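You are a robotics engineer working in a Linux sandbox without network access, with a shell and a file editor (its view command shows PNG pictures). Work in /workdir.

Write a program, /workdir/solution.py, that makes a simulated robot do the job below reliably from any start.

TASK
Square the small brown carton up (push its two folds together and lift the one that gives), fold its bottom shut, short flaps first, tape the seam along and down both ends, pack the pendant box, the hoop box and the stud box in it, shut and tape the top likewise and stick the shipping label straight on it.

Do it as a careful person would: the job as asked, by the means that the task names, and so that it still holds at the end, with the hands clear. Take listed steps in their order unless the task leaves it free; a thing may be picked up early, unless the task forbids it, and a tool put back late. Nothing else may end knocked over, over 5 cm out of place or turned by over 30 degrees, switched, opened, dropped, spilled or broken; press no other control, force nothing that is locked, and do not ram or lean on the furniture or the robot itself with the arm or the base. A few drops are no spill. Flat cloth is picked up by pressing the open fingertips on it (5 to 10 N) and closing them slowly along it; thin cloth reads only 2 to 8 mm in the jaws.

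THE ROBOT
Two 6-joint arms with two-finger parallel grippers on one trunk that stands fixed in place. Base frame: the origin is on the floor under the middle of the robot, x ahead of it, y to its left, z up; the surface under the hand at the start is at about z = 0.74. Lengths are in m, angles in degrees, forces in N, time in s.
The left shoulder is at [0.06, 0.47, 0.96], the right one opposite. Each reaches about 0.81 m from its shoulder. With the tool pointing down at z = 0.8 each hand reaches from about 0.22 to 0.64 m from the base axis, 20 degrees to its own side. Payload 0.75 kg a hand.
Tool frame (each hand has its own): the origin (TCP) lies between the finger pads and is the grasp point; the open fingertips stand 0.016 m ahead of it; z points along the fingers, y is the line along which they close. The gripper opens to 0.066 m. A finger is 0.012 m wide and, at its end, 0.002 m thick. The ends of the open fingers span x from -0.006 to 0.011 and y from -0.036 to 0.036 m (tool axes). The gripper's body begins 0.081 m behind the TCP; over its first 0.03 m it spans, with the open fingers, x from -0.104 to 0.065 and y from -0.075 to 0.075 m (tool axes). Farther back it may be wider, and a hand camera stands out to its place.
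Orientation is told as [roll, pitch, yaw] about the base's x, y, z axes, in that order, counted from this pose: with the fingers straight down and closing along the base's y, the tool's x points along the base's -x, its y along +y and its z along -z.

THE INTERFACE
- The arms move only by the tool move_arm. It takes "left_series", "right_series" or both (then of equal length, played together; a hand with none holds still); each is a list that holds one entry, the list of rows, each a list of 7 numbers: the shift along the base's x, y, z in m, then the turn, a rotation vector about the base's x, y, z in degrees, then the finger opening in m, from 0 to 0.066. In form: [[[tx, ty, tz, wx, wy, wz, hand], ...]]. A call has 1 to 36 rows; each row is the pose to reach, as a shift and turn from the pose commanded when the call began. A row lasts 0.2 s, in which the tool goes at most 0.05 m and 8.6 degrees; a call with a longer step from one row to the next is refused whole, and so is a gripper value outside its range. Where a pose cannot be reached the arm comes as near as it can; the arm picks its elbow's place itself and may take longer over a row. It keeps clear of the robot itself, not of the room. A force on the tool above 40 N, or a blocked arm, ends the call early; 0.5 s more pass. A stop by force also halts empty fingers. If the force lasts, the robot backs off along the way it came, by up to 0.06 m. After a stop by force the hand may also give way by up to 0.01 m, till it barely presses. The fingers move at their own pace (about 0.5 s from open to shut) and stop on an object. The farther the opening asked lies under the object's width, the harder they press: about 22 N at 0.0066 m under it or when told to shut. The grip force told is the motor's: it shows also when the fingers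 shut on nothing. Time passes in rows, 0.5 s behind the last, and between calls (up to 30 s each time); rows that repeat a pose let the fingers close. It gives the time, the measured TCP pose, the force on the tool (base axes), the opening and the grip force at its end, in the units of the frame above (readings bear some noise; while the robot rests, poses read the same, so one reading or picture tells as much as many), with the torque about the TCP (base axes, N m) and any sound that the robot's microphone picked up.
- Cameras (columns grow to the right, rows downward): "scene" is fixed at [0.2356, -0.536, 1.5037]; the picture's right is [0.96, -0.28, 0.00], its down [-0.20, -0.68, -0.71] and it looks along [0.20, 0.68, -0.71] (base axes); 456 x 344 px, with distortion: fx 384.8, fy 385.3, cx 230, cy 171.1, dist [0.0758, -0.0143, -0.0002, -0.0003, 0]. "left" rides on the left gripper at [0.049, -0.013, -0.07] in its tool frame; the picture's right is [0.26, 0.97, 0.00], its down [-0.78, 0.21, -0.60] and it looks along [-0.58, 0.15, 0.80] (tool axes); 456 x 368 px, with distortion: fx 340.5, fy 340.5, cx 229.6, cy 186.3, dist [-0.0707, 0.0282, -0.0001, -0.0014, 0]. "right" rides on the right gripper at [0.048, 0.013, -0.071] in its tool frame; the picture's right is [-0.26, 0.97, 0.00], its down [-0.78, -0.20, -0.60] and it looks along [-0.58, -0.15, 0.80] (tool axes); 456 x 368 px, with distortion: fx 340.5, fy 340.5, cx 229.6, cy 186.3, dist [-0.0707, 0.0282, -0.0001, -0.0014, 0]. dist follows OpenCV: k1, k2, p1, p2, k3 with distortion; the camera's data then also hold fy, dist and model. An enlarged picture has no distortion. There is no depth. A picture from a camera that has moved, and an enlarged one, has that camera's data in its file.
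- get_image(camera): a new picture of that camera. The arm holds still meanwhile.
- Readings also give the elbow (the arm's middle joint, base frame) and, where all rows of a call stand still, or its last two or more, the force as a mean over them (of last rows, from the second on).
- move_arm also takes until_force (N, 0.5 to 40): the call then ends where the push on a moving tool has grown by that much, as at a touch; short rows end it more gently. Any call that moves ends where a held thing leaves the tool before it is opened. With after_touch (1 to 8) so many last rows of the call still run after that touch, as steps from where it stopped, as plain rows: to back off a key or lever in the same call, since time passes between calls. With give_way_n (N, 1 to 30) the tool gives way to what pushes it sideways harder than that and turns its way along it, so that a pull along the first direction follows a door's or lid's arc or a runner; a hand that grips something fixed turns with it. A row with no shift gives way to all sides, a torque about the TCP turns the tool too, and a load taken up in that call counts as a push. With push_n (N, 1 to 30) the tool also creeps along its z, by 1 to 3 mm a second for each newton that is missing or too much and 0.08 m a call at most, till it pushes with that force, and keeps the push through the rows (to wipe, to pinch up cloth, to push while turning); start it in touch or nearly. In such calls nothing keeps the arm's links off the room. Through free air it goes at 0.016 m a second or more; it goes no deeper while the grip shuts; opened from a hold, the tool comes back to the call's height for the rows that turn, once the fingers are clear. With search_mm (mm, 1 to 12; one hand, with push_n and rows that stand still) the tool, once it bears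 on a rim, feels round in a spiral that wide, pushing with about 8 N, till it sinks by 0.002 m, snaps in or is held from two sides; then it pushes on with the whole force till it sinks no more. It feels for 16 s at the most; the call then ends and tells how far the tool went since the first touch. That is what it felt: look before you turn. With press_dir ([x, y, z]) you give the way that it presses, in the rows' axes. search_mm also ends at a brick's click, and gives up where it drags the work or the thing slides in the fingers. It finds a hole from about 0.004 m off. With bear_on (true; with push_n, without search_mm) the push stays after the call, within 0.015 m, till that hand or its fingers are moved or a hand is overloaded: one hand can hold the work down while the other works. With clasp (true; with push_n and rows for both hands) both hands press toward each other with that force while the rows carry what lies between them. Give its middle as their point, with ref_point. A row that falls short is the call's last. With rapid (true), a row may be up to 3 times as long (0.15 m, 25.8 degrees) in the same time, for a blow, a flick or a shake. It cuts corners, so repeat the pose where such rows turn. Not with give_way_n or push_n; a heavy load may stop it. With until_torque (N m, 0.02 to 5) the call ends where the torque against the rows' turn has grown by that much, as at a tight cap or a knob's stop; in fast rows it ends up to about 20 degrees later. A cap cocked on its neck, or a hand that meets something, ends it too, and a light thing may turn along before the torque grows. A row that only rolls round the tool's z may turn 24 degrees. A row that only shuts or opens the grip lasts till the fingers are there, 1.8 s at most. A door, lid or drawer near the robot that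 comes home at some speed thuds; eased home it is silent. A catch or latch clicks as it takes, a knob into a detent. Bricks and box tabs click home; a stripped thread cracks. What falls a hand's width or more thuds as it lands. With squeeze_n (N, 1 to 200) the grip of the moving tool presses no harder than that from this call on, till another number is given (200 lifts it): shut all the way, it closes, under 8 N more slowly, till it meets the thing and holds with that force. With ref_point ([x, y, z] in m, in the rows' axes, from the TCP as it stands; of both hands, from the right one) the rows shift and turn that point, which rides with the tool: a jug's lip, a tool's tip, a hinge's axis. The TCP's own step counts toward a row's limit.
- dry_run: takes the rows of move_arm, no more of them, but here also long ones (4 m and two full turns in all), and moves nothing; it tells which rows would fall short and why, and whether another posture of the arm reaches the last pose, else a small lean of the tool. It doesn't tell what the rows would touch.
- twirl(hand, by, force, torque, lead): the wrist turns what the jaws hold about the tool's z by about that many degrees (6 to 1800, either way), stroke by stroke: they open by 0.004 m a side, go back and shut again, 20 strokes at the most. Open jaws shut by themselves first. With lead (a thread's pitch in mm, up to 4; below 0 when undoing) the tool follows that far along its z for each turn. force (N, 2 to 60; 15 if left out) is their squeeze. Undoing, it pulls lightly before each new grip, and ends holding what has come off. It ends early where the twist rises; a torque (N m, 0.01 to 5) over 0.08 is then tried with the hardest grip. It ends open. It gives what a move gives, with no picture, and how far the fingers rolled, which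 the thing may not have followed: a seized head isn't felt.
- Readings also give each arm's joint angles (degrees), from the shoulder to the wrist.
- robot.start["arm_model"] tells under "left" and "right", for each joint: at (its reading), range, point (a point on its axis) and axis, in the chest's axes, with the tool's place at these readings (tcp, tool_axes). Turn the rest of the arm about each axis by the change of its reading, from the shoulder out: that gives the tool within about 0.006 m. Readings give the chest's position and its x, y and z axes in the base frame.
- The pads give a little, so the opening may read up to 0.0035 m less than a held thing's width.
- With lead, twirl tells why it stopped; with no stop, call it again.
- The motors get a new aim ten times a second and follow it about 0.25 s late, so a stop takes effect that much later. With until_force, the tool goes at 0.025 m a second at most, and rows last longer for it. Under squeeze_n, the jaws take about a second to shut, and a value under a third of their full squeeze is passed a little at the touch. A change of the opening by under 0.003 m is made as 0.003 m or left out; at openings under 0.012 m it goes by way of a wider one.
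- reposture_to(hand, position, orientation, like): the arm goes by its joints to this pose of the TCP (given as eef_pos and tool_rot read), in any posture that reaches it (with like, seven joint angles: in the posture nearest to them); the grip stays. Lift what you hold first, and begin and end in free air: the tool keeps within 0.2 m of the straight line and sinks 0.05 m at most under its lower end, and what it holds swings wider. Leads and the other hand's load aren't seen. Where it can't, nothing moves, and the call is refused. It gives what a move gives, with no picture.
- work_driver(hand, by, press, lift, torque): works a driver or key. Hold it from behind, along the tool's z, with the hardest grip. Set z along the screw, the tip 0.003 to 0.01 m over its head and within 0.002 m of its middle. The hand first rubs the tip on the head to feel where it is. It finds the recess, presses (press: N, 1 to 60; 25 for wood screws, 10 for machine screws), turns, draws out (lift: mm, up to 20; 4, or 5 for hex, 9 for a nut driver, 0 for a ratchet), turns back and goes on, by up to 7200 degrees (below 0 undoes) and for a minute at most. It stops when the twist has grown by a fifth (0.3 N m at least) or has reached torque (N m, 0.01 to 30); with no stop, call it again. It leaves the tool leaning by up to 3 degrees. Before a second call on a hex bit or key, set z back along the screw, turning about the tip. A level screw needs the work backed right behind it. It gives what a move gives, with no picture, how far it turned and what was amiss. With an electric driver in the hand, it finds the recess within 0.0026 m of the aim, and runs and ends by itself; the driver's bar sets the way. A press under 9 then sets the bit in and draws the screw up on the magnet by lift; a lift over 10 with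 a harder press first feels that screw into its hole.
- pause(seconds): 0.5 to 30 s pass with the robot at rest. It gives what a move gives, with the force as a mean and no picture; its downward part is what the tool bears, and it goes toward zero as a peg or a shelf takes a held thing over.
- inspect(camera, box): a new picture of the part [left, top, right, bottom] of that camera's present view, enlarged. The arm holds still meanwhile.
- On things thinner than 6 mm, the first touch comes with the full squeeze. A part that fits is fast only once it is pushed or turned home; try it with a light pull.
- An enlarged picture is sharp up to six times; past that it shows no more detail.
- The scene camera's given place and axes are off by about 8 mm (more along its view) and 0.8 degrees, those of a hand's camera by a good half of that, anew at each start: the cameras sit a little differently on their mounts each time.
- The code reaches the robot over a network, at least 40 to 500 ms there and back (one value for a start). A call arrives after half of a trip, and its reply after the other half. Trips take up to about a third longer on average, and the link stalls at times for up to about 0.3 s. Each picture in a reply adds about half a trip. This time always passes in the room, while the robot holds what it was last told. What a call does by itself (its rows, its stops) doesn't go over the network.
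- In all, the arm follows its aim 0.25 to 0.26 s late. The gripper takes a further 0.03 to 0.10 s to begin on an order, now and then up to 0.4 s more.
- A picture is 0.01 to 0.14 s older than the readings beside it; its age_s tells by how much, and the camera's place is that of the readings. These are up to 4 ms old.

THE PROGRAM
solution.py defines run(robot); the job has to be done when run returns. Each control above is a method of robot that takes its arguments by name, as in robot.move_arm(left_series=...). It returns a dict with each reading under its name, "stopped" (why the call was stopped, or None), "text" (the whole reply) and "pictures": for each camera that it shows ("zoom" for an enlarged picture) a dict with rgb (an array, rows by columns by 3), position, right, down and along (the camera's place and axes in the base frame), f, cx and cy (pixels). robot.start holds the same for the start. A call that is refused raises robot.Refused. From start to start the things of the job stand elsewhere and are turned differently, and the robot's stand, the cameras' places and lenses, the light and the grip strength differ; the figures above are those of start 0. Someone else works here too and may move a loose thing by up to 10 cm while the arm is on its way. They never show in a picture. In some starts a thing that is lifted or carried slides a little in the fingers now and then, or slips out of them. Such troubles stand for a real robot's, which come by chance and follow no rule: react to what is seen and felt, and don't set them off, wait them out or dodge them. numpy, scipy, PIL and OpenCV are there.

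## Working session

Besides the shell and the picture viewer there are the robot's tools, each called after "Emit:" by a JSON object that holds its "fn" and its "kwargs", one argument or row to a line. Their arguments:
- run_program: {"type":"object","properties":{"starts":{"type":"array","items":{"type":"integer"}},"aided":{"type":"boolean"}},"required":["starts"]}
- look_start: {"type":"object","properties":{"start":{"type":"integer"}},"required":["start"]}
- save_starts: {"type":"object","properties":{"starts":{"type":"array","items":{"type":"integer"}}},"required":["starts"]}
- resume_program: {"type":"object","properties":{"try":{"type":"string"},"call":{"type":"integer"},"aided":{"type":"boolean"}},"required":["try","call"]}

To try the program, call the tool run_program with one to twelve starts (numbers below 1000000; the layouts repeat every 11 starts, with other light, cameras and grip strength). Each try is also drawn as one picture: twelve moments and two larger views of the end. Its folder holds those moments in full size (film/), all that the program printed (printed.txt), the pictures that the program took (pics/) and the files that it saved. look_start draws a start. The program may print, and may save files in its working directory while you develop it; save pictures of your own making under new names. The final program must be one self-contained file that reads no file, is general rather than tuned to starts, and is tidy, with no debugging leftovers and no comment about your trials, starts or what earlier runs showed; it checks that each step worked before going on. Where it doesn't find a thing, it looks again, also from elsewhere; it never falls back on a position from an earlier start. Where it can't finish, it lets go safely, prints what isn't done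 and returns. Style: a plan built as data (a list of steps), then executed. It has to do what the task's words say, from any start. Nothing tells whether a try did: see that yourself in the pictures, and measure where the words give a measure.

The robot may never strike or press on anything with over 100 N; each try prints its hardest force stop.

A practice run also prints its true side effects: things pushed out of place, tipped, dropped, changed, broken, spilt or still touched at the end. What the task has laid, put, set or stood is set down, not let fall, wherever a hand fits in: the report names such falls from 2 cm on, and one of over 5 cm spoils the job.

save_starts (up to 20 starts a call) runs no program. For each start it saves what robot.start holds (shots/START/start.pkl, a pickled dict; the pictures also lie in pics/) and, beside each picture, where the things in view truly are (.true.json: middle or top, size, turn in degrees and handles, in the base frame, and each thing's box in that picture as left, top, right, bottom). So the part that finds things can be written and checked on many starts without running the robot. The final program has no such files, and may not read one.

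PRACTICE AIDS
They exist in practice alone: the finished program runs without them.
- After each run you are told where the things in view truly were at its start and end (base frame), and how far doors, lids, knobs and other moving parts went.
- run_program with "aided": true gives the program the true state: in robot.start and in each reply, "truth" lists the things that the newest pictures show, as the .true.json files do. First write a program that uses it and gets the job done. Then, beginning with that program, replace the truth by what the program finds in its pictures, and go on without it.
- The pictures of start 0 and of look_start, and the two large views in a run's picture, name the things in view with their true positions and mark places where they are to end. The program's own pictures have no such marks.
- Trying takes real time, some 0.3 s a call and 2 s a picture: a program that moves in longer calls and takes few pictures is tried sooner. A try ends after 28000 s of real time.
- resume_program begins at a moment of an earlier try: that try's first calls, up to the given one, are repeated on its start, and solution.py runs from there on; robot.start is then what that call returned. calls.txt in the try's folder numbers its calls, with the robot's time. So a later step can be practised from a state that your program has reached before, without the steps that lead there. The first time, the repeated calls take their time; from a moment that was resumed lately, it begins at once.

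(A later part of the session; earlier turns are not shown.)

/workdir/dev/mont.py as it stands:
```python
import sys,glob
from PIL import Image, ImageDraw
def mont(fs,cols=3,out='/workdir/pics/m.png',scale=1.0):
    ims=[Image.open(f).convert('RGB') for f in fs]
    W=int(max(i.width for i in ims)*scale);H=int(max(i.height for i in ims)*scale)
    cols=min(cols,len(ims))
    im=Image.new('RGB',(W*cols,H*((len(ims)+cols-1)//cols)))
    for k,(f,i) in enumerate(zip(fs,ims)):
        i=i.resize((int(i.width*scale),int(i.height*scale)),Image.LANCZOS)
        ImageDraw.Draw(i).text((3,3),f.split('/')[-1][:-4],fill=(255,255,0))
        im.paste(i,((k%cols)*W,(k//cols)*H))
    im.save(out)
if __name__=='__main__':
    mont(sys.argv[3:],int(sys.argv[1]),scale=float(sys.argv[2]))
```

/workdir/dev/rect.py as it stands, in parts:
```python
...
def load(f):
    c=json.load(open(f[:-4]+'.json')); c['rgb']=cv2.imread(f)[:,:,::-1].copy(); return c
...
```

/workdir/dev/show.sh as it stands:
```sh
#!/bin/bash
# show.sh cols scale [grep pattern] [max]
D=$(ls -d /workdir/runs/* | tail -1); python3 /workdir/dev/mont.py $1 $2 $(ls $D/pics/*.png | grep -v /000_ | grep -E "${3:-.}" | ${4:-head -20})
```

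Emit:
{"fn": "run_program", "kwargs": {
  "starts": [7],
  "aided": true
}}

```text
start 7: the program ran to its end; ended at 72 s after 57 calls; force stops 1, the hardest at 40 N; side effects: none; picture: runs/013_start7/film.png
truly, at the start (base frame, m): pendant box middle [0.26, -0.044, 0.757], turned 0.0 degrees; small brown carton inside top [0.33, 0.275, 0.818], turned -90.0 degrees; hoop box middle [0.549, 0.082, 0.757], turned -180.0 degrees; stud box middle [0.413, -0.146, 0.757], turned 34.0 degrees; shipping label middle [0.563, -0.05, 0.815], turned -90.0 degrees; small brown carton right wall middle [0.37, 0.1, 0.744], turned to 2.0 degrees (shut 90.0, open 0.0); small brown carton left wall middle [0.37, 0.3, 0.748], turned to 2.0 degrees (shut 90.0, open 0.0); small brown carton back wall middle [0.37, 0.125, 0.751], turned to 178.0 degrees (shut 90.0, open 0.0); small brown carton right bottom flap middle [0.29, 0.1, 0.744], turned to -0.0 degrees (shut 90.0, open 0.0); small brown carton left top flap middle [0.45, 0.3, 0.748], turned to 0.0 degrees (shut 90.0, open 0.0); small brown carton front top flap middle [0.454, 0.275, 0.742], turned to 0.0 degrees (shut 90.0, open 0.0); small brown carton back bottom flap middle [0.286, 0.125, 0.751], turned to 0.0 degrees (shut 90.0, open 0.0); small brown carton right top flap middle [0.45, 0.1, 0.744], turned to -0.0 degrees (shut 90.0, open 0.0); small brown carton left bottom flap middle [0.29, 0.3, 0.748], turned to 0.0 degrees (shut 90.0, open 0.0); small brown carton back top flap middle [0.454, 0.125, 0.751], turned to 0.0 degrees (shut 90.0, open 0.0); small brown carton front bottom flap middle [0.286, 0.275, 0.742], turned to 0.0 degrees (shut 90.0, open 0.0)
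truly, at the end (base frame, m): pendant box middle [0.38, -0.232, 0.757], turned 28.0 degrees; small brown carton inside top [0.324, 0.202, 0.818], turned -83.0 degrees; hoop box middle [0.55, 0.081, 0.757], turned -178.0 degrees; shipping label middle [0.563, -0.05, 0.815], turned -90.0 degrees; small brown carton right wall middle [0.386, 0.034, 0.744], turned to 2.0 degrees (shut 90.0, open 0.0); small brown carton right bottom flap middle [0.307, 0.024, 0.744], turned to 0.0 degrees (shut 90.0, open 0.0); small brown carton back wall middle [0.383, 0.059, 0.751], turned to 178.0 degrees (shut 90.0, open 0.0); small brown carton back bottom flap middle [0.3, 0.048, 0.751], turned to 0.0 degrees (shut 90.0, open 0.0); small brown carton right top flap middle [0.465, 0.044, 0.744], turned to -0.0 degrees (shut 90.0, open 0.0); small brown carton back top flap middle [0.466, 0.07, 0.751], turned to 0.0 degrees (shut 90.0, open 0.0); small brown carton left wall middle [0.36, 0.233, 0.748], turned to 2.0 degrees (shut 90.0, open 0.0); small brown carton front top flap middle [0.447, 0.218, 0.742], turned to 0.0 degrees (shut 90.0, open 0.0); small brown carton left top flap middle [0.44, 0.243, 0.748], turned to 0.0 degrees (shut 90.0, open 0.0); label feeder middle [0.601, -0.05, 0.777], turned -90.0 degrees; small brown carton front bottom flap middle [0.28, 0.197, 0.742], turned to 0.1 degrees (shut 90.0, open 0.0); small brown carton left bottom flap middle [0.281, 0.222, 0.748], turned to 0.0 degrees (shut 90.0, open 0.0)
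truly, parts that move: small brown carton right wall turns from 90 (shut) to 0 (open) degrees: 2 at the start, 2 to 2 on the way, 2 at the end; small brown carton left wall turns from 90 (shut) to 0 (open) degrees: 2 at the start, 2 to 2 on the way, 2 at the end; small brown carton back wall turns from 90 (shut) to 0 (open) degrees: 178 at the start, 178 to 178 on the way, 178 at the end; small brown carton right bottom flap turns from 90 (shut) to 0 (open) degrees: -0 at the start, -0 to -0 on the way, 0 at the end; small brown carton left top flap turns from 90 (shut) to 0 (open) degrees: 0 at the start, 0 to 0 on the way, 0 at the end; small brown carton front top flap turns from 90 (shut) to 0 (open) degrees: 0 at the start, 0 to 0 on the way, 0 at the end; small brown carton back bottom flap turns from 90 (shut) to 0 (open) degrees: 0 at the start, 0 to 0 on the way, 0 at the end; small brown carton right top flap turns from 90 (shut) to 0 (open) degrees: -0 at the start, -0 to -0 on the way, -0 at the end
 -1.3] dR [ 0.6  0.2 -0.6] F [-1.9  1.4 -1.5] w 0.06 r [ 0.3738 -0.0577  0.7682] dp [0.7 0.1 0.6] dR [-0.6 -0.6  0.5] F [-1.8 -0.8  0. ] w 0.06
  t58.1 carton [0.373 0.133 0.746] u [ 0.13 -0.99  0.  ] v [ 0.99  0.13 -0.  ] phi 2.0 bB:0 bt:0 fB:0 ft:0 lB:0 lt:0 rB:0 rt:-0
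   # stops so far: 1, the hardest at 40 N
10 l [0.3691 0.3014 0.7924] dp [-2.7  0.5 -4.3] dR [ 0.8  0.2 -0.6] F [ 2.4 -0.5 -5.7] w 0.06 [-2.5 -1.3 -0.2]
  t59.8 carton [0.373 0.133 0.746] u [ 0.13 -0.99  0.  ] v [ 0.99  0.13 -0.  ] phi 2.0 bB:0 bt:0 fB:0 ft:0 lB:0 lt:0 rB:0 rt:-0
   # stops so far: 1, the hardest at 40 N
20 l [0.3669 0.291  0.8263] dp [-4.9 -0.8 -4.1] dR [ 0.6  0.8 -0.8] F [-1.6 -1.  -6. ] w 0.06 [-1.  -1.  -0.2]
  t61.5 carton [0.373 0.133 0.746] u [ 0.13 -0.99  0.  ] v [ 0.99  0.13 -0.  ] phi 2.0 bB:0 bt:0 fB:0 ft:0 lB:0 lt:0 rB:0 rt:-0
   # stops so far: 1, the hardest at 40 N
30 l [0.3697 0.2802 0.8566] dp [-2.1  3.1 -5.4] dR [ 0.7  0.5 -0.1] F [-0.5  0.4 -4.5] w 0.06 [-0.6 -0.8 -0.3]
  t63.2 carton [0.373 0.133 0.746] u [ 0.13 -0.99  0.  ] v [ 0.99  0.13 -0.  ] phi 2.0 bB:0 bt:0 fB:0 ft:0 lB:0 lt:0 rB:0 rt:-0
   # stops so far: 1, the hardest at 40 N
40 l [0.3707 0.2605 0.8829] dp [-1.1  3.4 -7.7] dR [0.9 0.8 0. ] F [-0.2  1.3 -5.3] w 0.06 [-1.7 -1.2  0.6]
  t64.9 carton [0.373 0.133 0.746] u [ 0.13 -0.99  0.  ] v [ 0.99  0.13 -0.  ] phi 2.0 bB:0 bt:0 fB:0 ft:0 lB:0 lt:0 rB:0 rt:-0
   # stops so far: 1, the hardest at 40 N
50 l [0.3708 0.235  0.9085] dp [-1.   2.5 -6.7] dR [1.1 0.7 0. ] F [-0.3  0.3 -4.6] w 0.06 [-2.2 -0.7 -0.6]
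  t66.6 carton [0.373 0.133 0.746] u [ 0.13 -0.99  0.  ] v [ 0.99  0.13 -0.  ] phi 2.0 bB:0 bt:0 fB:0 ft:0 lB:0 lt:0 rB:0 rt:-0
   # stops so far: 1, the hardest at 40 N
60 l [0.3707 0.2074 0.9271] dp [-1.1  3.5 -8.1] dR [1.1 0.6 0.1] F [ 0.2 -0.5 -4. ] w 0.06 [-1.  -0.5 -0.4]
  t68.3 carton [0.373 0.133 0.746] u [ 0.13 -0.99  0.  ] v [ 0.99  0.13 -0.  ] phi 2.0 bB:0 bt:0 fB:0 ft:0 lB:0 lt:0 rB:0 rt:-0
   # stops so far: 1, the hardest at 40 N
70 l [0.3704 0.1767 0.9456] dp [-1.4  4.4 -4.3] dR [1.1 0.1 0.2] F [-3.6  2.5 -1.2] w 0.06 [-1.5 -1.7  0. ]
  t70.0 carton [0.373 0.133 0.746] u [ 0.13 -0.99  0.  ] v [ 0.99  0.13 -0.  ] phi 2.0 bB:0 bt:0 fB:0 ft:0 lB:0 lt:0 rB:0 rt:-0
   # stops so far: 1, the hardest at 40 N
80 l [0.3721 0.1422 0.9549] dp [ 0.3  3.6 -4.1] dR [1.  0.2 0.5] F [-4.8  3.4  1.7] w 0.06 [-1.8 -0.3 -1.6]
  t71.7 carton [0.373 0.133 0.746] u [ 0.13 -0.99  0.  ] v [ 0.99  0.13 -0.  ] phi 2.0 bB:0 bt:0 fB:0 ft:0 lt:0 rB:0 rt:-0
```

```bash
cd /workdir; D=$(ls -d runs/* | tail -1); grep -v taken $D/printed.txt | cut -c1-170 | head -16; dev/show.sh 4 0.7 . "tail -12"
```

```text
pendant box r [ 0.2613 -0.0428  0.7674] dp [-3.4 -1.2  9.3] dR [ 0.7 -0.7  0.3] F [2.3 5.6 6.1] w 0.056
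   # stops so far: 1, the hardest at 40 N
   stopped: stopped in row 1 (right hand): the force on the tool passed its limit at 40 N (the readings are from after the stop); the commanded pose is now the measured o
   # stops so far: 1, the hardest at 40 N
   # stops so far: 1, the hardest at 40 N
   # stops so far: 1, the hardest at 40 N
   # stops so far: 1, the hardest at 40 N
   # stops so far: 1, the hardest at 40 N
   # stops so far: 1, the hardest at 40 N
stud box r [ 0.4153 -0.144   0.7656] dp [ 1.4 -2.9 -0.7] dR [-0.   0.1 -0.6] F [ 0.7 -1.   5.7] w 0.0553
   # stops so far: 1, the hardest at 40 N
   # stops so far: 1, the hardest at 40 N
   # stops so far: 1, the hardest at 40 N
   # stops so far: 1, the hardest at 40 N
   # stops so far: 1, the hardest at 40 N
   # stops so far: 1, the hardest at 40 N
```

View /workdir/pics/m.png

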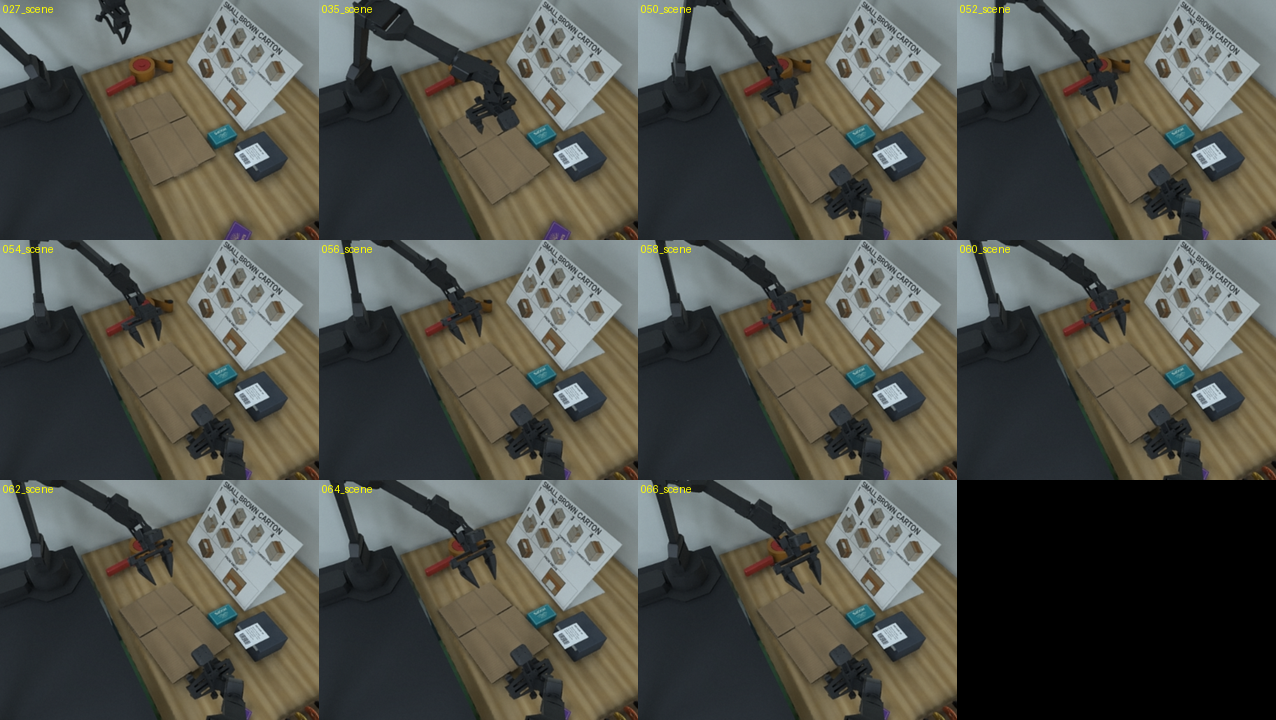

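```bash
cd /workdir; ls; cat dev/lib.py; cat dev/stages.py; cat dev/kin.py
```

```text
dev
pics
runs
shots
solution.py
start0
from kin import *
import time, cv2
class Hand:
    def __init__(s,B,side):
        s.B=B; s.side=side; s.kin=Kin(B.robot.start,side) if 'arm_model' in B.robot.start else Kin(pickle.load(open('/workdir/shots/0/start.pkl','rb')),side)
        s.p=s.pos.copy(); s.R=s.rot.copy(); s.w=min(0.066,max(0,s.width))
    @property
    def pos(s): return np.array(s.B.last[s.side+'_eef_pos'])
    @property
    def rot(s): return rpy(s.B.last[s.side+'_tool_rot'])
    @property
    def force(s): return np.array(s.B.last[s.side+'_ft_force'])
    @property
    def width(s): return s.B.last[s.side+'_gripper_width']
    @property
    def q(s): return np.array(s.B.last[s.side+'_joint angles'])[Kin.J]
    def sync(s): s.p=s.pos.copy(); s.R=s.rot.copy()
    def __repr__(s): return f"{s.side[0]} {s.pos} dp {np.round((s.pos-s.p)*1000,1)} dR {np.round(rvec(s.rot@s.R.T),1)} F {s.force} w {s.width}"
class Bot:
    def __init__(s,robot):
        s.robot=robot; s.last=robot.start; s.truth={}
        s.note(robot.start)
        s.L=Hand(s,'left'); s.R=Hand(s,'right'); s.n=0
    def note(s,r):
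        if 'left_eef_pos' in r:
            s.last=r
            for l in r['text'].split('\n'):
                if not l.startswith(('left_','right_','time_s','chest','left joints allow','right joints allow','stopped')): print('   #',l[:300])
        for t in r.get('truth',[]): s.truth[t['name'].replace('small brown ','')]=t
        return r
    def pic(s,cam='scene',box=None):
        r=s.robot.get_image(camera=cam) if box is None else s.robot.inspect(camera=cam,box=[int(b) for b in box])
        s.note(r); return list(r['pictures'].values())[0]
    def play(s,tracks,v=0.04,wv=8,**kw):
        """tracks: {hand:[(p,R,w)...]} equal length key poses"""
        hs=list(tracks); cur={h:(h.p,h.R,h.w) for h in hs}; dense={h:[] for h in hs}
        for k in range(len(tracks[hs[0]])):
            n=1;nx={}
            for h in hs:
                t=list(tracks[h][k])+[None]*2; c=cur[h]
                nx[h]=(np.array(c[0] if t[0] is None else t[0],float),c[1] if t[1] is None else t[1],c[2] if t[2] is None else t[2])
                n=max(n,int(np.ceil(max(np.linalg.norm(nx[h][0]-c[0])/v,np.linalg.norm(rvec(nx[h][1]@c[1].T))/wv)-1e-6)))
            for h in hs:
                c=cur[h];e=nx[h];a=rvec(e[1]@c[1].T)
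                for i in range(1,n+1): dense[h].append((c[0]+(e[0]-c[0])*i/n,rv(a*i/n)@c[1],c[2]+(e[2]-c[2])*i/n))
                cur[h]=e
        N=len(dense[hs[0]]); r=None
        for i in range(0,N,36):
            args={h.side+'_series':[[[float(x) for x in (*(p-h.p),*rvec(R@h.R.T),min(0.066,max(0,w)))] for p,R,w in dense[h][i:i+36]]] for h in hs}
            r=s.note(s.robot.move_arm(**args,**kw))
            if r['stopped']:
                print('   stopped:',r['stopped'])
                for h in hs: h.sync()
                return r
            for h in hs:
                h.p,h.R,h.w=dense[h][i:i+36][-1]
                if any(k.startswith(h.side+' hand out of reach') for k in r) and np.linalg.norm(h.p-h.pos)>0.015: h.sync()
        return r
    def go(s,h,p=None,R=None,w=None,**kw): return s.play({h:[(p,R,w)]},**kw)
    def joints(s,h,qs,w=None,**kw):
        q=h.kin.ik(h.p,h.R,h.q)[0]; T=[]
        for q1 in qs:
            n=int(abs(q1-q).max()/6)+1
            T+=[(*h.kin.fk(q+(q1-q)*k/n),w) for k in range(1,n+1)]; q=q1
        return s.play({h:T},**kw)
    def settle(s,h,p,R=None,n=2,tol=0.0015):
        for _ in range(n):
            e=np.array(p)-h.pos; a=rvec(R@h.rot.T) if R is not None else np.zeros(3)
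            if np.linalg.norm(e)<tol and np.linalg.norm(a)<1: break
            s.go(h,h.p+e,rv(a)@h.R)
    def jump(s,h,p,R,like=None):
        a=Rot.from_matrix(R@R0.T).as_euler('xyz',degrees=True)
        kw={} if like is None else {'like':[float(x) for x in np.insert(like,2,0)]}
        s.note(s.robot.reposture_to(hand=h.side,position=[float(x) for x in p],orientation=[float(x) for x in a],**kw))
        h.p=np.array(p,float);h.R=R
CAM={'left':(np.array([0.049,-0.013,-0.07]),np.array([[0.26,0.97,0],[-0.78,0.21,-0.6],[-0.58,0.15,0.8]]).T),
     'right':(np.array([0.048,0.013,-0.071]),np.array([[-0.26,0.97,0],[-0.78,-0.2,-0.6],[-0.58,-0.15,0.8]]).T)}
def campose(side,eye,target,down):
    """tool pose for a camera at eye looking at target, picture's down near 'down'"""
    C=frame(np.array(target)-np.array(eye),y=down); c,Rc=CAM[side]; Rc=Rot.from_matrix(Rc).as_matrix()
    R=C@Rc.T; return np.array(eye)-R@c,R
def proj(c,P):
    P=np.asarray(P,float)-np.array(c['position']); z=P@np.array(c['along']); x=P@np.array(c['right'])/z; y=P@np.array(c['down'])/z
    if 'dist' in c:
        k1,k2,p1,p2,k3=c['dist']; r=x*x+y*y; f=1+k1*r+k2*r*r+k3*r**3
        x,y=x*f+2*p1*x*y+p2*(r+2*x*x),y*f+p1*(r+2*y*y)+2*p2*x*y
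    return np.stack([c['f']*x+c['cx'],c.get('fy',c['f'])*y+c['cy']],-1)
def zoom(B,P,half,cam='scene',c=None):
    c=c or B.scene; u,v=proj(c,P); d=half*c['f']/((np.array(P)-c['position'])@np.array(c['along']))
    H,W=c['rgb'].shape[:2]
    return B.pic(cam,[max(0,u-d),max(0,v-d*0.76),min(W,u+d),min(H,v+d*0.76)])
def tilt(heading,t,roll=0):
    """tool leaning t deg from straight down, pointing toward heading; roll 0: camera underneath"""
    return rv([0,0,heading])@rv([0,-t,0])@R0@rv([0,0,roll])
def angles(B):
    B.truth={}
    B.pic('scene')
    o=[]
    for n,t in sorted(B.truth.items()):
        if n.startswith('carton') and 'now' in t: o.append(''.join(w[0] if w!='bottom' else 'B' for w in n.split()[1:])+f":{t['now']:.0f}")
    c=B.truth.get('carton'); i=B.truth.get('carton inside')
    print('  t',B.last['time_s'],' '.join(o),'|',c and (c['centre'],c['yaw'],c['tilt']),i and (i['top'],i['yaw']))
UP=np.array([0,0,1.])
def gunR(alpha,th):
    s=np.array([np.cos(np.radians(alpha)),np.sin(np.radians(alpha)),0])
    t=np.radians(th); X=-UP*np.cos(t)-s*np.sin(t); Y=-s*np.cos(t)+UP*np.sin(t)
    return np.column_stack([X,Y,np.cross(X,Y)])

def sols(K,p,R):
    out=[]; rng=np.random.default_rng(0)
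    for k in range(16):
        q0=np.array([40,10,90,rng.uniform(-170,170),rng.uniform(-100,100),rng.uniform(-170,170)])
        q,e=K.ik(p,R,q0,80)
        if e<1e-3 and not any(abs(q-o).max()<3 for o in out): out.append(q)
    return sorted(out,key=lambda q:abs(q[3]))
ROLLER=np.array([0.141,-0.05,0])
def graspG(tau): return frame([np.sin(np.radians(tau)),0,-np.cos(np.radians(tau))],y=[0,1,0])
import sys as _s, io as _io
class Quiet:
    """keeps the run's reply short: the log goes to log.txt"""
    def __enter__(s): s.o=_s.stdout; _s.stdout=open('log.txt','w',buffering=1)
    def __exit__(s,*a): _s.stdout=s.o
from scipy.optimize import least_squares
def true_gun(B,guess):
    t=B.truth['red tape gun']; c=np.array(t['centre']); h=np.array(t['handles'][0])
    def res(x):
        R=rv(x)@guess
        f=(abs(R[2])*[0.1535,0.0625,0.029]).sum()
        return np.r_[(c+R@[-0.0934,-0.017,0]-h)/0.0005,(np.degrees(np.arccos(R[2,2]))-t['tilt'])/0.4,
                     ((np.degrees(np.arctan2(R[1,0],R[0,0]))-t['yaw']+180)%360-180)*np.hypot(R[0,0],R[1,0])/0.5,x/4]
    R=rv(least_squares(res,np.zeros(3),loss='soft_l1').x)@guess
    return c,R
from lib import *
T=0.74
def tcp(tip,R): return np.array(tip,float)-0.016*R[:,2]
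def true_carton(B,cams=('scene',),quiet=False):
    B.truth={k:v for k,v in B.truth.items() if 'carton' not in k}
    for c in cams: B.pic(c)
    E={k[7:]:v for k,v in B.truth.items() if k.startswith('carton ') and 'pivot' in v}
    phi=[(180-v['now'] if k=='back wall' else v['now']) for k,v in E.items() if 'wall' in k]
    phi=phi[0] if phi else 90.
    c,s=np.cos(np.radians(phi)),np.sin(np.radians(phi)); a=np.array([0.1,0,0]); b=0.075*np.array([c,0,s]); v=np.array([0,1.,0]); n=np.array([s,0,-c])
    M={'right wall':(a-b,-v),'back wall':(a+b,-v),'left wall':(b-a,-v)}
    for nm,sg in (('bottom',-1),('top',1)):
        M[f'front {nm} flap']=(-b+sg*0.0457*v-[0,0,0.0015],sg*a/0.1); M[f'back {nm} flap']=(b+sg*0.0457*v+[0,0,0.002],-sg*a/0.1)
        M[f'left {nm} flap']=(-a+sg*0.0418*v-0.002*n,-sg*b/0.075); M[f'right {nm} flap']=(a+sg*0.0418*v+0.002*n,sg*b/0.075)
    P=np.array([M[k][0] for k in E]); Q=np.array([E[k]['pivot'] for k in E])
    R=Rot.align_vectors(np.vstack([Q-Q.mean(0),[0.03*np.array(E[k]['axis']) for k in E]]),np.vstack([P-P.mean(0),[0.03*M[k][1] for k in E]]))[0].as_matrix()
    o=Q.mean(0)-R@P.mean(0)
    if not quiet: print(f"  t{B.last['time_s']} carton",o.round(3),'u',R[:,0].round(2),'v',R[:,1].round(2),'phi',phi,' '.join(k[0]+k.split()[1][0].replace('b','B')+f":{v['now']:.0f}" for k,v in sorted(E.items()) if 'flap' in k))
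    return o,R,phi
def park(B):
    B.play({B.L:[([0.33,0.42,1.05],R0)],B.R:[([0.33,-0.42,1.05],R0)]})
def move_box(B,h,name,dest,yaw):
    t=B.truth[name]; y=(t['yaw']-(45 if h.side=='right' else -45)+90)%180-90+(45 if h.side=='right' else -45)
    R=rv([0,0,y])@R0; p=np.array(t['centre'])+0.005*UP
    B.play({h:[(p+0.12*UP,R,0.066),(p+0.05*UP,)]}); B.settle(h,p+0.05*UP,R)
    B.go(h,h.p-0.05*UP,v=0.02); B.go(h,w=0); print(name,h)
    R1=rv([0,0,yaw])@R0; d=np.array([*dest,p[2]])
    B.play({h:[(h.p+0.1*UP,),(d+0.1*UP,R1),(d+0.03*UP,)]}); B.settle(h,d+0.02*UP,R1,n=1); B.go(h,h.p-0.024*UP,v=0.01); B.go(h,w=0.066); B.go(h,h.p+0.1*UP)
def touch_down(B,h,tip,R,w):
    p=tcp([tip[0],tip[1],T+0.035],R)
    B.play({h:[(p+0.06*UP,R,w),(p,)]}); B.settle(h,p,R)
    B.go(h,h.p-0.04*UP,until_force=6); print('touch',h)
import numpy as np, pickle
from scipy.spatial.transform import Rotation as Rot
np.set_printoptions(precision=4,suppress=True,linewidth=160)
R0=np.diag([-1.,1.,-1.])
def rv(v): return Rot.from_rotvec(np.radians(np.asarray(v,float))).as_matrix()
def rvec(R): return np.degrees(Rot.from_matrix(R).as_rotvec())
def rpy(a): return Rot.from_euler('xyz',a,degrees=True).as_matrix()@R0
def unit(v):
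    v=np.asarray(v,float); return v/np.linalg.norm(v)
def frame(z,y=None,x=None):
    z=unit(z)
    if y is not None:
        y=np.asarray(y,float); y=unit(y-z*(y@z)); x=np.cross(y,z)
    else:
        x=np.asarray(x,float); x=unit(x-z*(x@z)); y=np.cross(z,x)
    return np.column_stack([x,y,z])
def axang(a,t):
    K=np.array([[0,-a[2],a[1]],[a[2],0,-a[0]],[-a[1],a[0],0]])
    return np.eye(3)+np.sin(t)*K+(1-np.cos(t))*K@K
class Kin:
    J=[0,1,3,4,5,6]
    def __init__(s,start,side):
        m=start['arm_model'][side]; c=np.array(start['chest position'])
        s.at=np.array(m['at'])[s.J]; s.rng=np.array(m['range'])[s.J]
        s.pt=np.array(m['point'])[s.J]+c; s.ax=np.array([unit(m['axis'][j]) for j in s.J])
        s.tcp=np.array(m['tcp'])+c; s.R=Rot.from_matrix(np.array(m['tool_axes']).T).as_matrix()
    def fk(s,q,full=False):
        R=np.eye(3); t=np.zeros(3); P=[];A=[]
        for i in range(6):
            p=R@s.pt[i]+t; a=R@s.ax[i]; P.append(p);A.append(a)
            D=axang(a,np.radians(q[i]-s.at[i])); R=D@R; t=D@(t-p)+p
        if full: return R@s.tcp+t,R@s.R,np.array(P),np.array(A)
        return R@s.tcp+t,R@s.R
    def ik(s,p,R,q0=None,n=60):
        q=np.array(s.at if q0 is None else q0,float)
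        for _ in range(n):
            pp,RR,P,A=s.fk(q,True)
            e=np.r_[p-pp,0.2*np.radians(rvec(R@RR.T))]
            if np.linalg.norm(e)<2e-5: break
            Jm=np.vstack([np.cross(A,pp-P).T,0.2*A.T])
            dq=np.degrees(Jm.T@np.linalg.solve(Jm@Jm.T+1e-4*np.eye(6),e))
            dq*=min(1,15/max(abs(dq).max(),1e-9))
            q=np.clip(q+dq,s.rng[:,0],s.rng[:,1])
        return q,np.linalg.norm(e)
```

```bash
cd /workdir; cat solution.py; cat dev/show.sh dev/mont.py; ls runs; cat shots/7/pics/000_scene.true.json | head -c 5000
```

```text
import sys,time; sys.path.insert(0,'/workdir/dev')
from stages import *
def run(robot):
    B=Bot(robot); L,R=B.L,B.R; B.scene=robot.start['pictures']['scene']
    move_box(B,R,'pendant box',[0.29,-0.42],0)
    move_box(B,R,'stud box',[0.29,-0.32],0)
    park(B); o,Rc,phi=true_carton(B); x=o[0]; yl,yr=o[1]+0.175,o[1]-0.175
    # slide the blank to the right, pressing on it
    touch_down(B,L,[x,o[1]],rv([0,0,-90])@R0,0.066)
    B.go(L,L.p-0.005*UP); B.go(L,L.p+[0,-0.08,0],v=0.015); print(L); B.go(L,L.p+0.15*UP)
    o,Rc,phi=true_carton(B); x=o[0]; yl,yr=o[1]+0.175,o[1]-0.175
    RR=tilt(90,45); RL=tilt(-90,30)
    touch_down(B,R,[x,yr-0.02],RR,0.06); B.go(R,R.p+[0,0.018,0.001])
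    touch_down(B,L,[x,yl+0.02],RL,0.06); B.go(L,L.p+[0,-0.018,0.002])
    B.go(L,L.p+[0,-0.012,0]); print(L,R)
    true_carton(B)
    p0=L.p.copy()
    for a in range(10,81,10):
        B.go(L,p0+[0,-0.2*(1-np.cos(np.radians(a))),0.2*np.sin(np.radians(a))],tilt(-90,30+a*0.4),v=0.01); print(a,L,R.force)
        true_carton(B)
#!/bin/bash
# show.sh cols scale [grep pattern] [max]
D=$(ls -d /workdir/runs/* | tail -1); python3 /workdir/dev/mont.py $1 $2 $(ls $D/pics/*.png | grep -v /000_ | grep -E "${3:-.}" | ${4:-head -20})
import sys,glob
from PIL import Image, ImageDraw
def mont(fs,cols=3,out='/workdir/pics/m.png',scale=1.0):
    ims=[Image.open(f).convert('RGB') for f in fs]
    W=int(max(i.width for i in ims)*scale);H=int(max(i.height for i in ims)*scale)
    cols=min(cols,len(ims))
    im=Image.new('RGB',(W*cols,H*((len(ims)+cols-1)//cols)))
    for k,(f,i) in enumerate(zip(fs,ims)):
        i=i.resize((int(i.width*scale),int(i.height*scale)),Image.LANCZOS)
        ImageDraw.Draw(i).text((3,3),f.split('/')[-1][:-4],fill=(255,255,0))
        im.paste(i,((k%cols)*W,(k//cols)*H))
    im.save(out)
if __name__=='__main__':
    mont(sys.argv[3:],int(sys.argv[1]),scale=float(sys.argv[2]))
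002_start4
003_start4
004_start4
005_start5
006_start5
007_start5
008_start5
009_start5
010_start7
011_start7
012_start7
013_start7
{"time_s": 0.0, "things": [{"name": "pendant box", "centre": [0.26, -0.044, 0.757], "size": [0.09, 0.055, 0.034], "yaw": 0.0, "tilt": 0, "foot_top_z": [0.74, 0.774], "box": [215, 268, 260, 313]}, {"name": "small brown carton inside", "top": [0.33, 0.275, 0.818], "size": [0.188, 0.138], "yaw": -90.0}, {"name": "hoop box", "centre": [0.549, 0.082, 0.757], "size": [0.09, 0.055, 0.034], "yaw": -180.0, "tilt": 0, "foot_top_z": [0.74, 0.774], "box": [296, 177, 340, 210]}, {"name": "stud box", "centre": [0.413, -0.146, 0.757], "size": [0.09, 0.055, 0.034], "yaw": 34.0, "tilt": 0, "foot_top_z": [0.74, 0.774], "box": [305, 274, 346, 328]}, {"name": "shipping label", "centre": [0.563, -0.05, 0.815], "size": [0.06, 0.09, 0.0], "yaw": -90.0, "tilt": 0, "foot_top_z": [0.814, 0.816], "box": [336, 205, 385, 243]}, {"name": "small brown carton right wall", "centre": [0.37, 0.1, 0.744], "moves": "turns", "axis": [-1.0, 0.0, 0.0], "pivot": [0.37, 0.175, 0.743], "now": 2.0, "shut_open": [90.0, 0.0]}, {"name": "small brown carton left wall", "centre": [0.37, 0.3, 0.748], "moves": "turns", "axis": [-1.0, 0.0, 0.0], "pivot": [0.37, 0.225, 0.749], "now": 2.0, "shut_open": [90.0, 0.0], "box": [189, 140, 242, 189]}, {"name": "small brown carton back wall", "centre": [0.37, 0.125, 0.751], "moves": "turns", "axis": [-1.0, 0.0, 0.0], "pivot": [0.37, 0.025, 0.749], "now": 178.0, "shut_open": [90.0, 0.0], "box": [212, 176, 262, 253]}, {"name": "small brown carton right bottom flap", "centre": [0.29, 0.1, 0.744], "handles": [[0.26, 0.124, 0.744]], "moves": "turns", "axis": [0.0, 1.0, -0.03], "pivot": [0.328, 0.1, 0.744], "now": -0.0, "shut_open": [90.0, 0.0], "box": [221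, 253, 248, 266]}, {"name": "small brown carton left top flap", "centre": [0.45, 0.3, 0.748], "handles": [[0.48, 0.3, 0.748]], "moves": "turns", "axis": [0.0, 1.0, -0.03], "pivot": [0.412, 0.3, 0.748], "now": 0.0, "shut_open": [90.0, 0.0], "box": [217, 131, 253, 176]}, {"name": "small brown carton front top flap", "centre": [0.454, 0.275, 0.742], "handles": [[0.484, 0.275, 0.742]], "moves": "turns", "axis": [0.0, -1.0, 0.0], "pivot": [0.416, 0.275, 0.742], "now": 0.0, "shut_open": [90.0, 0.0]}, {"name": "small brown carton back bottom flap", "centre": [0.286, 0.125, 0.751], "handles": [[0.256, 0.093, 0.751]], "moves": "turns", "axis": [0.0, -1.0, 0.0], "pivot": [0.324, 0.125, 0.751], "now": 0.0, "shut_open": [90.0, 0.0], "box": [185, 190, 248, 266]}, {"name": "small brown carton right top flap", "centre": [0.45, 0.1, 0.744], "handles": [[0.48, 0.1, 0.744]], "moves": "turns", "axis": [0.0, -1.0, 0.03], "pivot": [0.412, 0.1, 0.744], "now": -0.0, "shut_open": [90.0, 0.0]}, {"name": "small brown carton left bottom flap", "centre": [0.29, 0.3, 0.748], "handles": [[0.26, 0.276, 0.749]], "moves": "turns", "axis": [0.0, -1.0, 0.03], "pivot": [0.328, 0.3, 0.748], "now": 0.0, "shut_open": [90.0, 0.0], "box": [165, 151, 212, 200]}, {"name": "small brown carton back top flap", "centre": [0.454, 0.125, 0.751], "handles": [[0.484, 0.125, 0.751]], "moves": "turns", "axis": [0.0, 1.0, 0.0], "pivot": [0.416, 0.125, 0.751], "now": 0.0, "shut_open": [90.0, 0.0], "box": [244, 176, 309, 230]}, {"name": "small brown carton front bottom flap", "centre": [0.286, 0.275, 0.742], "handles": [[0.256, 0.307, 0.742]], "moves": "turns", "axis": [0.0, 1.0, 0.0], "pivot": [0.324, 0.275, 0.742], "now": 0.0, "shut_open": [90.0, 0.0], "box": [164, 162, 212, 218]}]}
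```

View /workdir/start0/pics/000_scene.png

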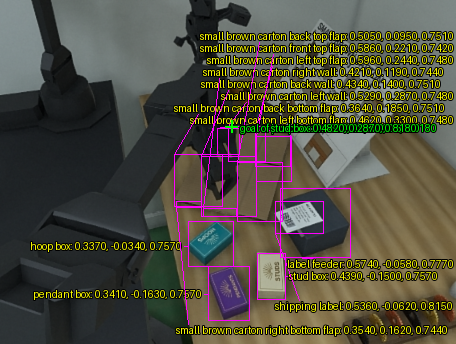

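```bash
cd /workdir; python3 dev/mont.py 4 0.9 $(for i in 0 1 2 3 4 5 6 7 8 9 10; do echo shots/$i/pics/000_scene.png; done); python3 - <<'E'
import json
for i in range(11):
    d={}
    for c in ('scene','left','right'):
        try:
            for t in json.load(open(f'shots/{i}/pics/000_{c}.true.json'))['things']: d[t['name']]=t
        except Exception as e: pass
    print(i)
    for n,t in d.items():
        if 'flap' in n or 'wall' in n: continue
        print('   ',n,t.get('centre',t.get('top')),t.get('yaw'),t.get('size'))
E
```

```text
0
    pendant box [0.341, -0.163, 0.757] 95.0 [0.09, 0.055, 0.034]
    small brown carton inside [0.482, 0.287, 0.818] -123.0 [0.188, 0.138]
    hoop box [0.337, -0.034, 0.757] -151.0 [0.09, 0.055, 0.034]
    stud box [0.439, -0.15, 0.757] 72.0 [0.09, 0.055, 0.034]
    shipping label [0.536, -0.062, 0.815] -85.0 [0.06, 0.09, 0.0]
    label feeder [0.574, -0.058, 0.777] -85.0 [0.12, 0.118, 0.075]
1
    small brown carton [0.415, 0.256, 0.742] -82.0 [0.2, 0.091, 0.004]
    pendant box [0.272, -0.022, 0.757] 99.0 [0.09, 0.055, 0.034]
    small brown carton inside [0.376, 0.25, 0.818] -82.0 [0.188, 0.138]
    hoop box [0.381, -0.129, 0.757] -95.0 [0.09, 0.055, 0.034]
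    stud box [0.269, -0.157, 0.757] 151.0 [0.09, 0.055, 0.034]
    shipping label [0.536, -0.104, 0.815] -77.0 [0.06, 0.09, 0.0]
    label feeder [0.573, -0.095, 0.777] -77.0 [0.12, 0.118, 0.075]
2
    small brown carton [0.449, 0.245, 0.742] -64.0 [0.2, 0.091, 0.004]
    pendant box [0.477, -0.169, 0.757] 6.0 [0.09, 0.055, 0.034]
    small brown carton inside [0.413, 0.228, 0.819] -64.0 [0.188, 0.138]
    hoop box [0.354, 0.016, 0.757] -90.0 [0.09, 0.055, 0.034]
    stud box [0.539, -0.058, 0.757] -76.0 [0.09, 0.055, 0.034]
    shipping label [0.619, -0.081, 0.815] -91.0 [0.06, 0.09, 0.0]
    label feeder [0.657, -0.082, 0.777] -91.0 [0.12, 0.118, 0.075]
3
    pendant box [0.304, -0.074, 0.757] 21.0 [0.09, 0.055, 0.034]
    small brown carton inside [0.486, 0.291, 0.819] -127.0 [0.188, 0.138]
    hoop box [0.433, -0.074, 0.757] -76.0 [0.09, 0.055, 0.034]
    stud box [0.525, -0.069, 0.757] 97.0 [0.09, 0.055, 0.034]
    shipping label [0.609, -0.041, 0.815] -96.0 [0.06, 0.09, 0.0]
4
    pendant box [0.44, 0.081, 0.757] 13.0 [0.09, 0.055, 0.034]
    small brown carton inside [0.391, 0.392, 0.818] -127.0 [0.188, 0.138]
    hoop box [0.287, -0.03, 0.757] 49.0 [0.09, 0.055, 0.034]
    stud box [0.482, -0.109, 0.757] 145.0 [0.09, 0.055, 0.034]
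    shipping label [0.594, 0.053, 0.815] -101.0 [0.06, 0.09, 0.0]
    red tape gun [0.404, 0.604, 0.769] 10.0 [0.307, 0.125, 0.058]
    black fan pendant [0.505, -0.215, 0.77] -90.0 [0.05, 0.003, 0.049]
5
    pendant box [0.284, -0.09, 0.757] -120.0 [0.09, 0.055, 0.034]
    small brown carton inside [0.28, 0.275, 0.818] -90.0 [0.188, 0.138]
    hoop box [0.411, -0.108, 0.757] -145.0 [0.09, 0.055, 0.034]
    stud box [0.503, 0.13, 0.757] 129.0 [0.09, 0.055, 0.034]
    shipping label [0.513, -0.05, 0.815] -90.0 [0.06, 0.09, 0.0]
    label feeder [0.551, -0.05, 0.777] -90.0 [0.12, 0.118, 0.075]
    copper fan pendant [0.527, -0.315, 0.77] -90.0 [0.05, 0.003, 0.049]
6
    small brown carton [0.503, 0.249, 0.742] -84.0 [0.2, 0.091, 0.004]
    pendant box [0.326, -0.148, 0.757] -89.0 [0.09, 0.055, 0.034]
    small brown carton inside [0.464, 0.245, 0.818] -84.0 [0.188, 0.138]
    hoop box [0.521, -0.03, 0.757] 5.0 [0.09, 0.055, 0.034]
    stud box [0.41, -0.189, 0.757] -104.0 [0.09, 0.055, 0.034]
    shipping label [0.622, -0.084, 0.815] -106.0 [0.06, 0.09, 0.0]
    black fan pendant [0.555, -0.315, 0.77] -90.0 [0.05, 0.003, 0.049]
    gold fan pendant [0.591, -0.315, 0.77] -90.0 [0.05, 0.003, 0.049]
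7
    pendant box [0.26, -0.044, 0.757] 0.0 [0.09, 0.055, 0.034]
    small brown carton inside [0.33, 0.275, 0.818] -90.0 [0.188, 0.138]
    hoop box [0.549, 0.082, 0.757] -180.0 [0.09, 0.055, 0.034]
    stud box [0.413, -0.146, 0.757] 34.0 [0.09, 0.055, 0.034]
    shipping label [0.563, -0.05, 0.815] -90.0 [0.06, 0.09, 0.0]
8
    pendant box [0.268, 0.061, 0.757] 78.0 [0.09, 0.055, 0.034]
    small brown carton inside [0.355, 0.357, 0.818] -97.0 [0.188, 0.138]
    hoop box [0.376, -0.038, 0.757] 11.0 [0.09, 0.055, 0.034]
    stud box [0.581, 0.184, 0.757] -147.0 [0.09, 0.055, 0.034]
    shipping label [0.581, 0.043, 0.815] -86.0 [0.06, 0.09, 0.0]
9
    small brown carton [0.389, 0.345, 0.742] -92.0 [0.2, 0.091, 0.004]
    pendant box [0.392, 0.043, 0.757] -158.0 [0.09, 0.055, 0.034]
    small brown carton inside [0.349, 0.346, 0.819] -92.0 [0.188, 0.138]
    hoop box [0.362, -0.093, 0.757] 152.0 [0.09, 0.055, 0.034]
    stud box [0.539, -0.011, 0.757] 48.0 [0.09, 0.055, 0.034]
    shipping label [0.658, 0.084, 0.815] -90.0 [0.06, 0.09, 0.0]
10
    pendant box [0.347, 0.066, 0.757] 19.0 [0.09, 0.055, 0.034]
    small brown carton inside [0.286, 0.181, 0.819] 8.0 [0.188, 0.138]
    hoop box [0.242, -0.111, 0.757] -96.0 [0.09, 0.055, 0.034]
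    stud box [0.395, -0.042, 0.757] -25.0 [0.09, 0.055, 0.034]
    shipping label [0.57, -0.018, 0.815] -106.0 [0.06, 0.09, 0.0]
    black fan pendant [0.455, -0.315, 0.77] -90.0 [0.05, 0.003, 0.049]
    label feeder [0.607, -0.029, 0.777] -106.0 [0.12, 0.118, 0.075]
    red tape gun [0.354, 0.504, 0.769] 10.0 [0.307, 0.125, 0.058]
```

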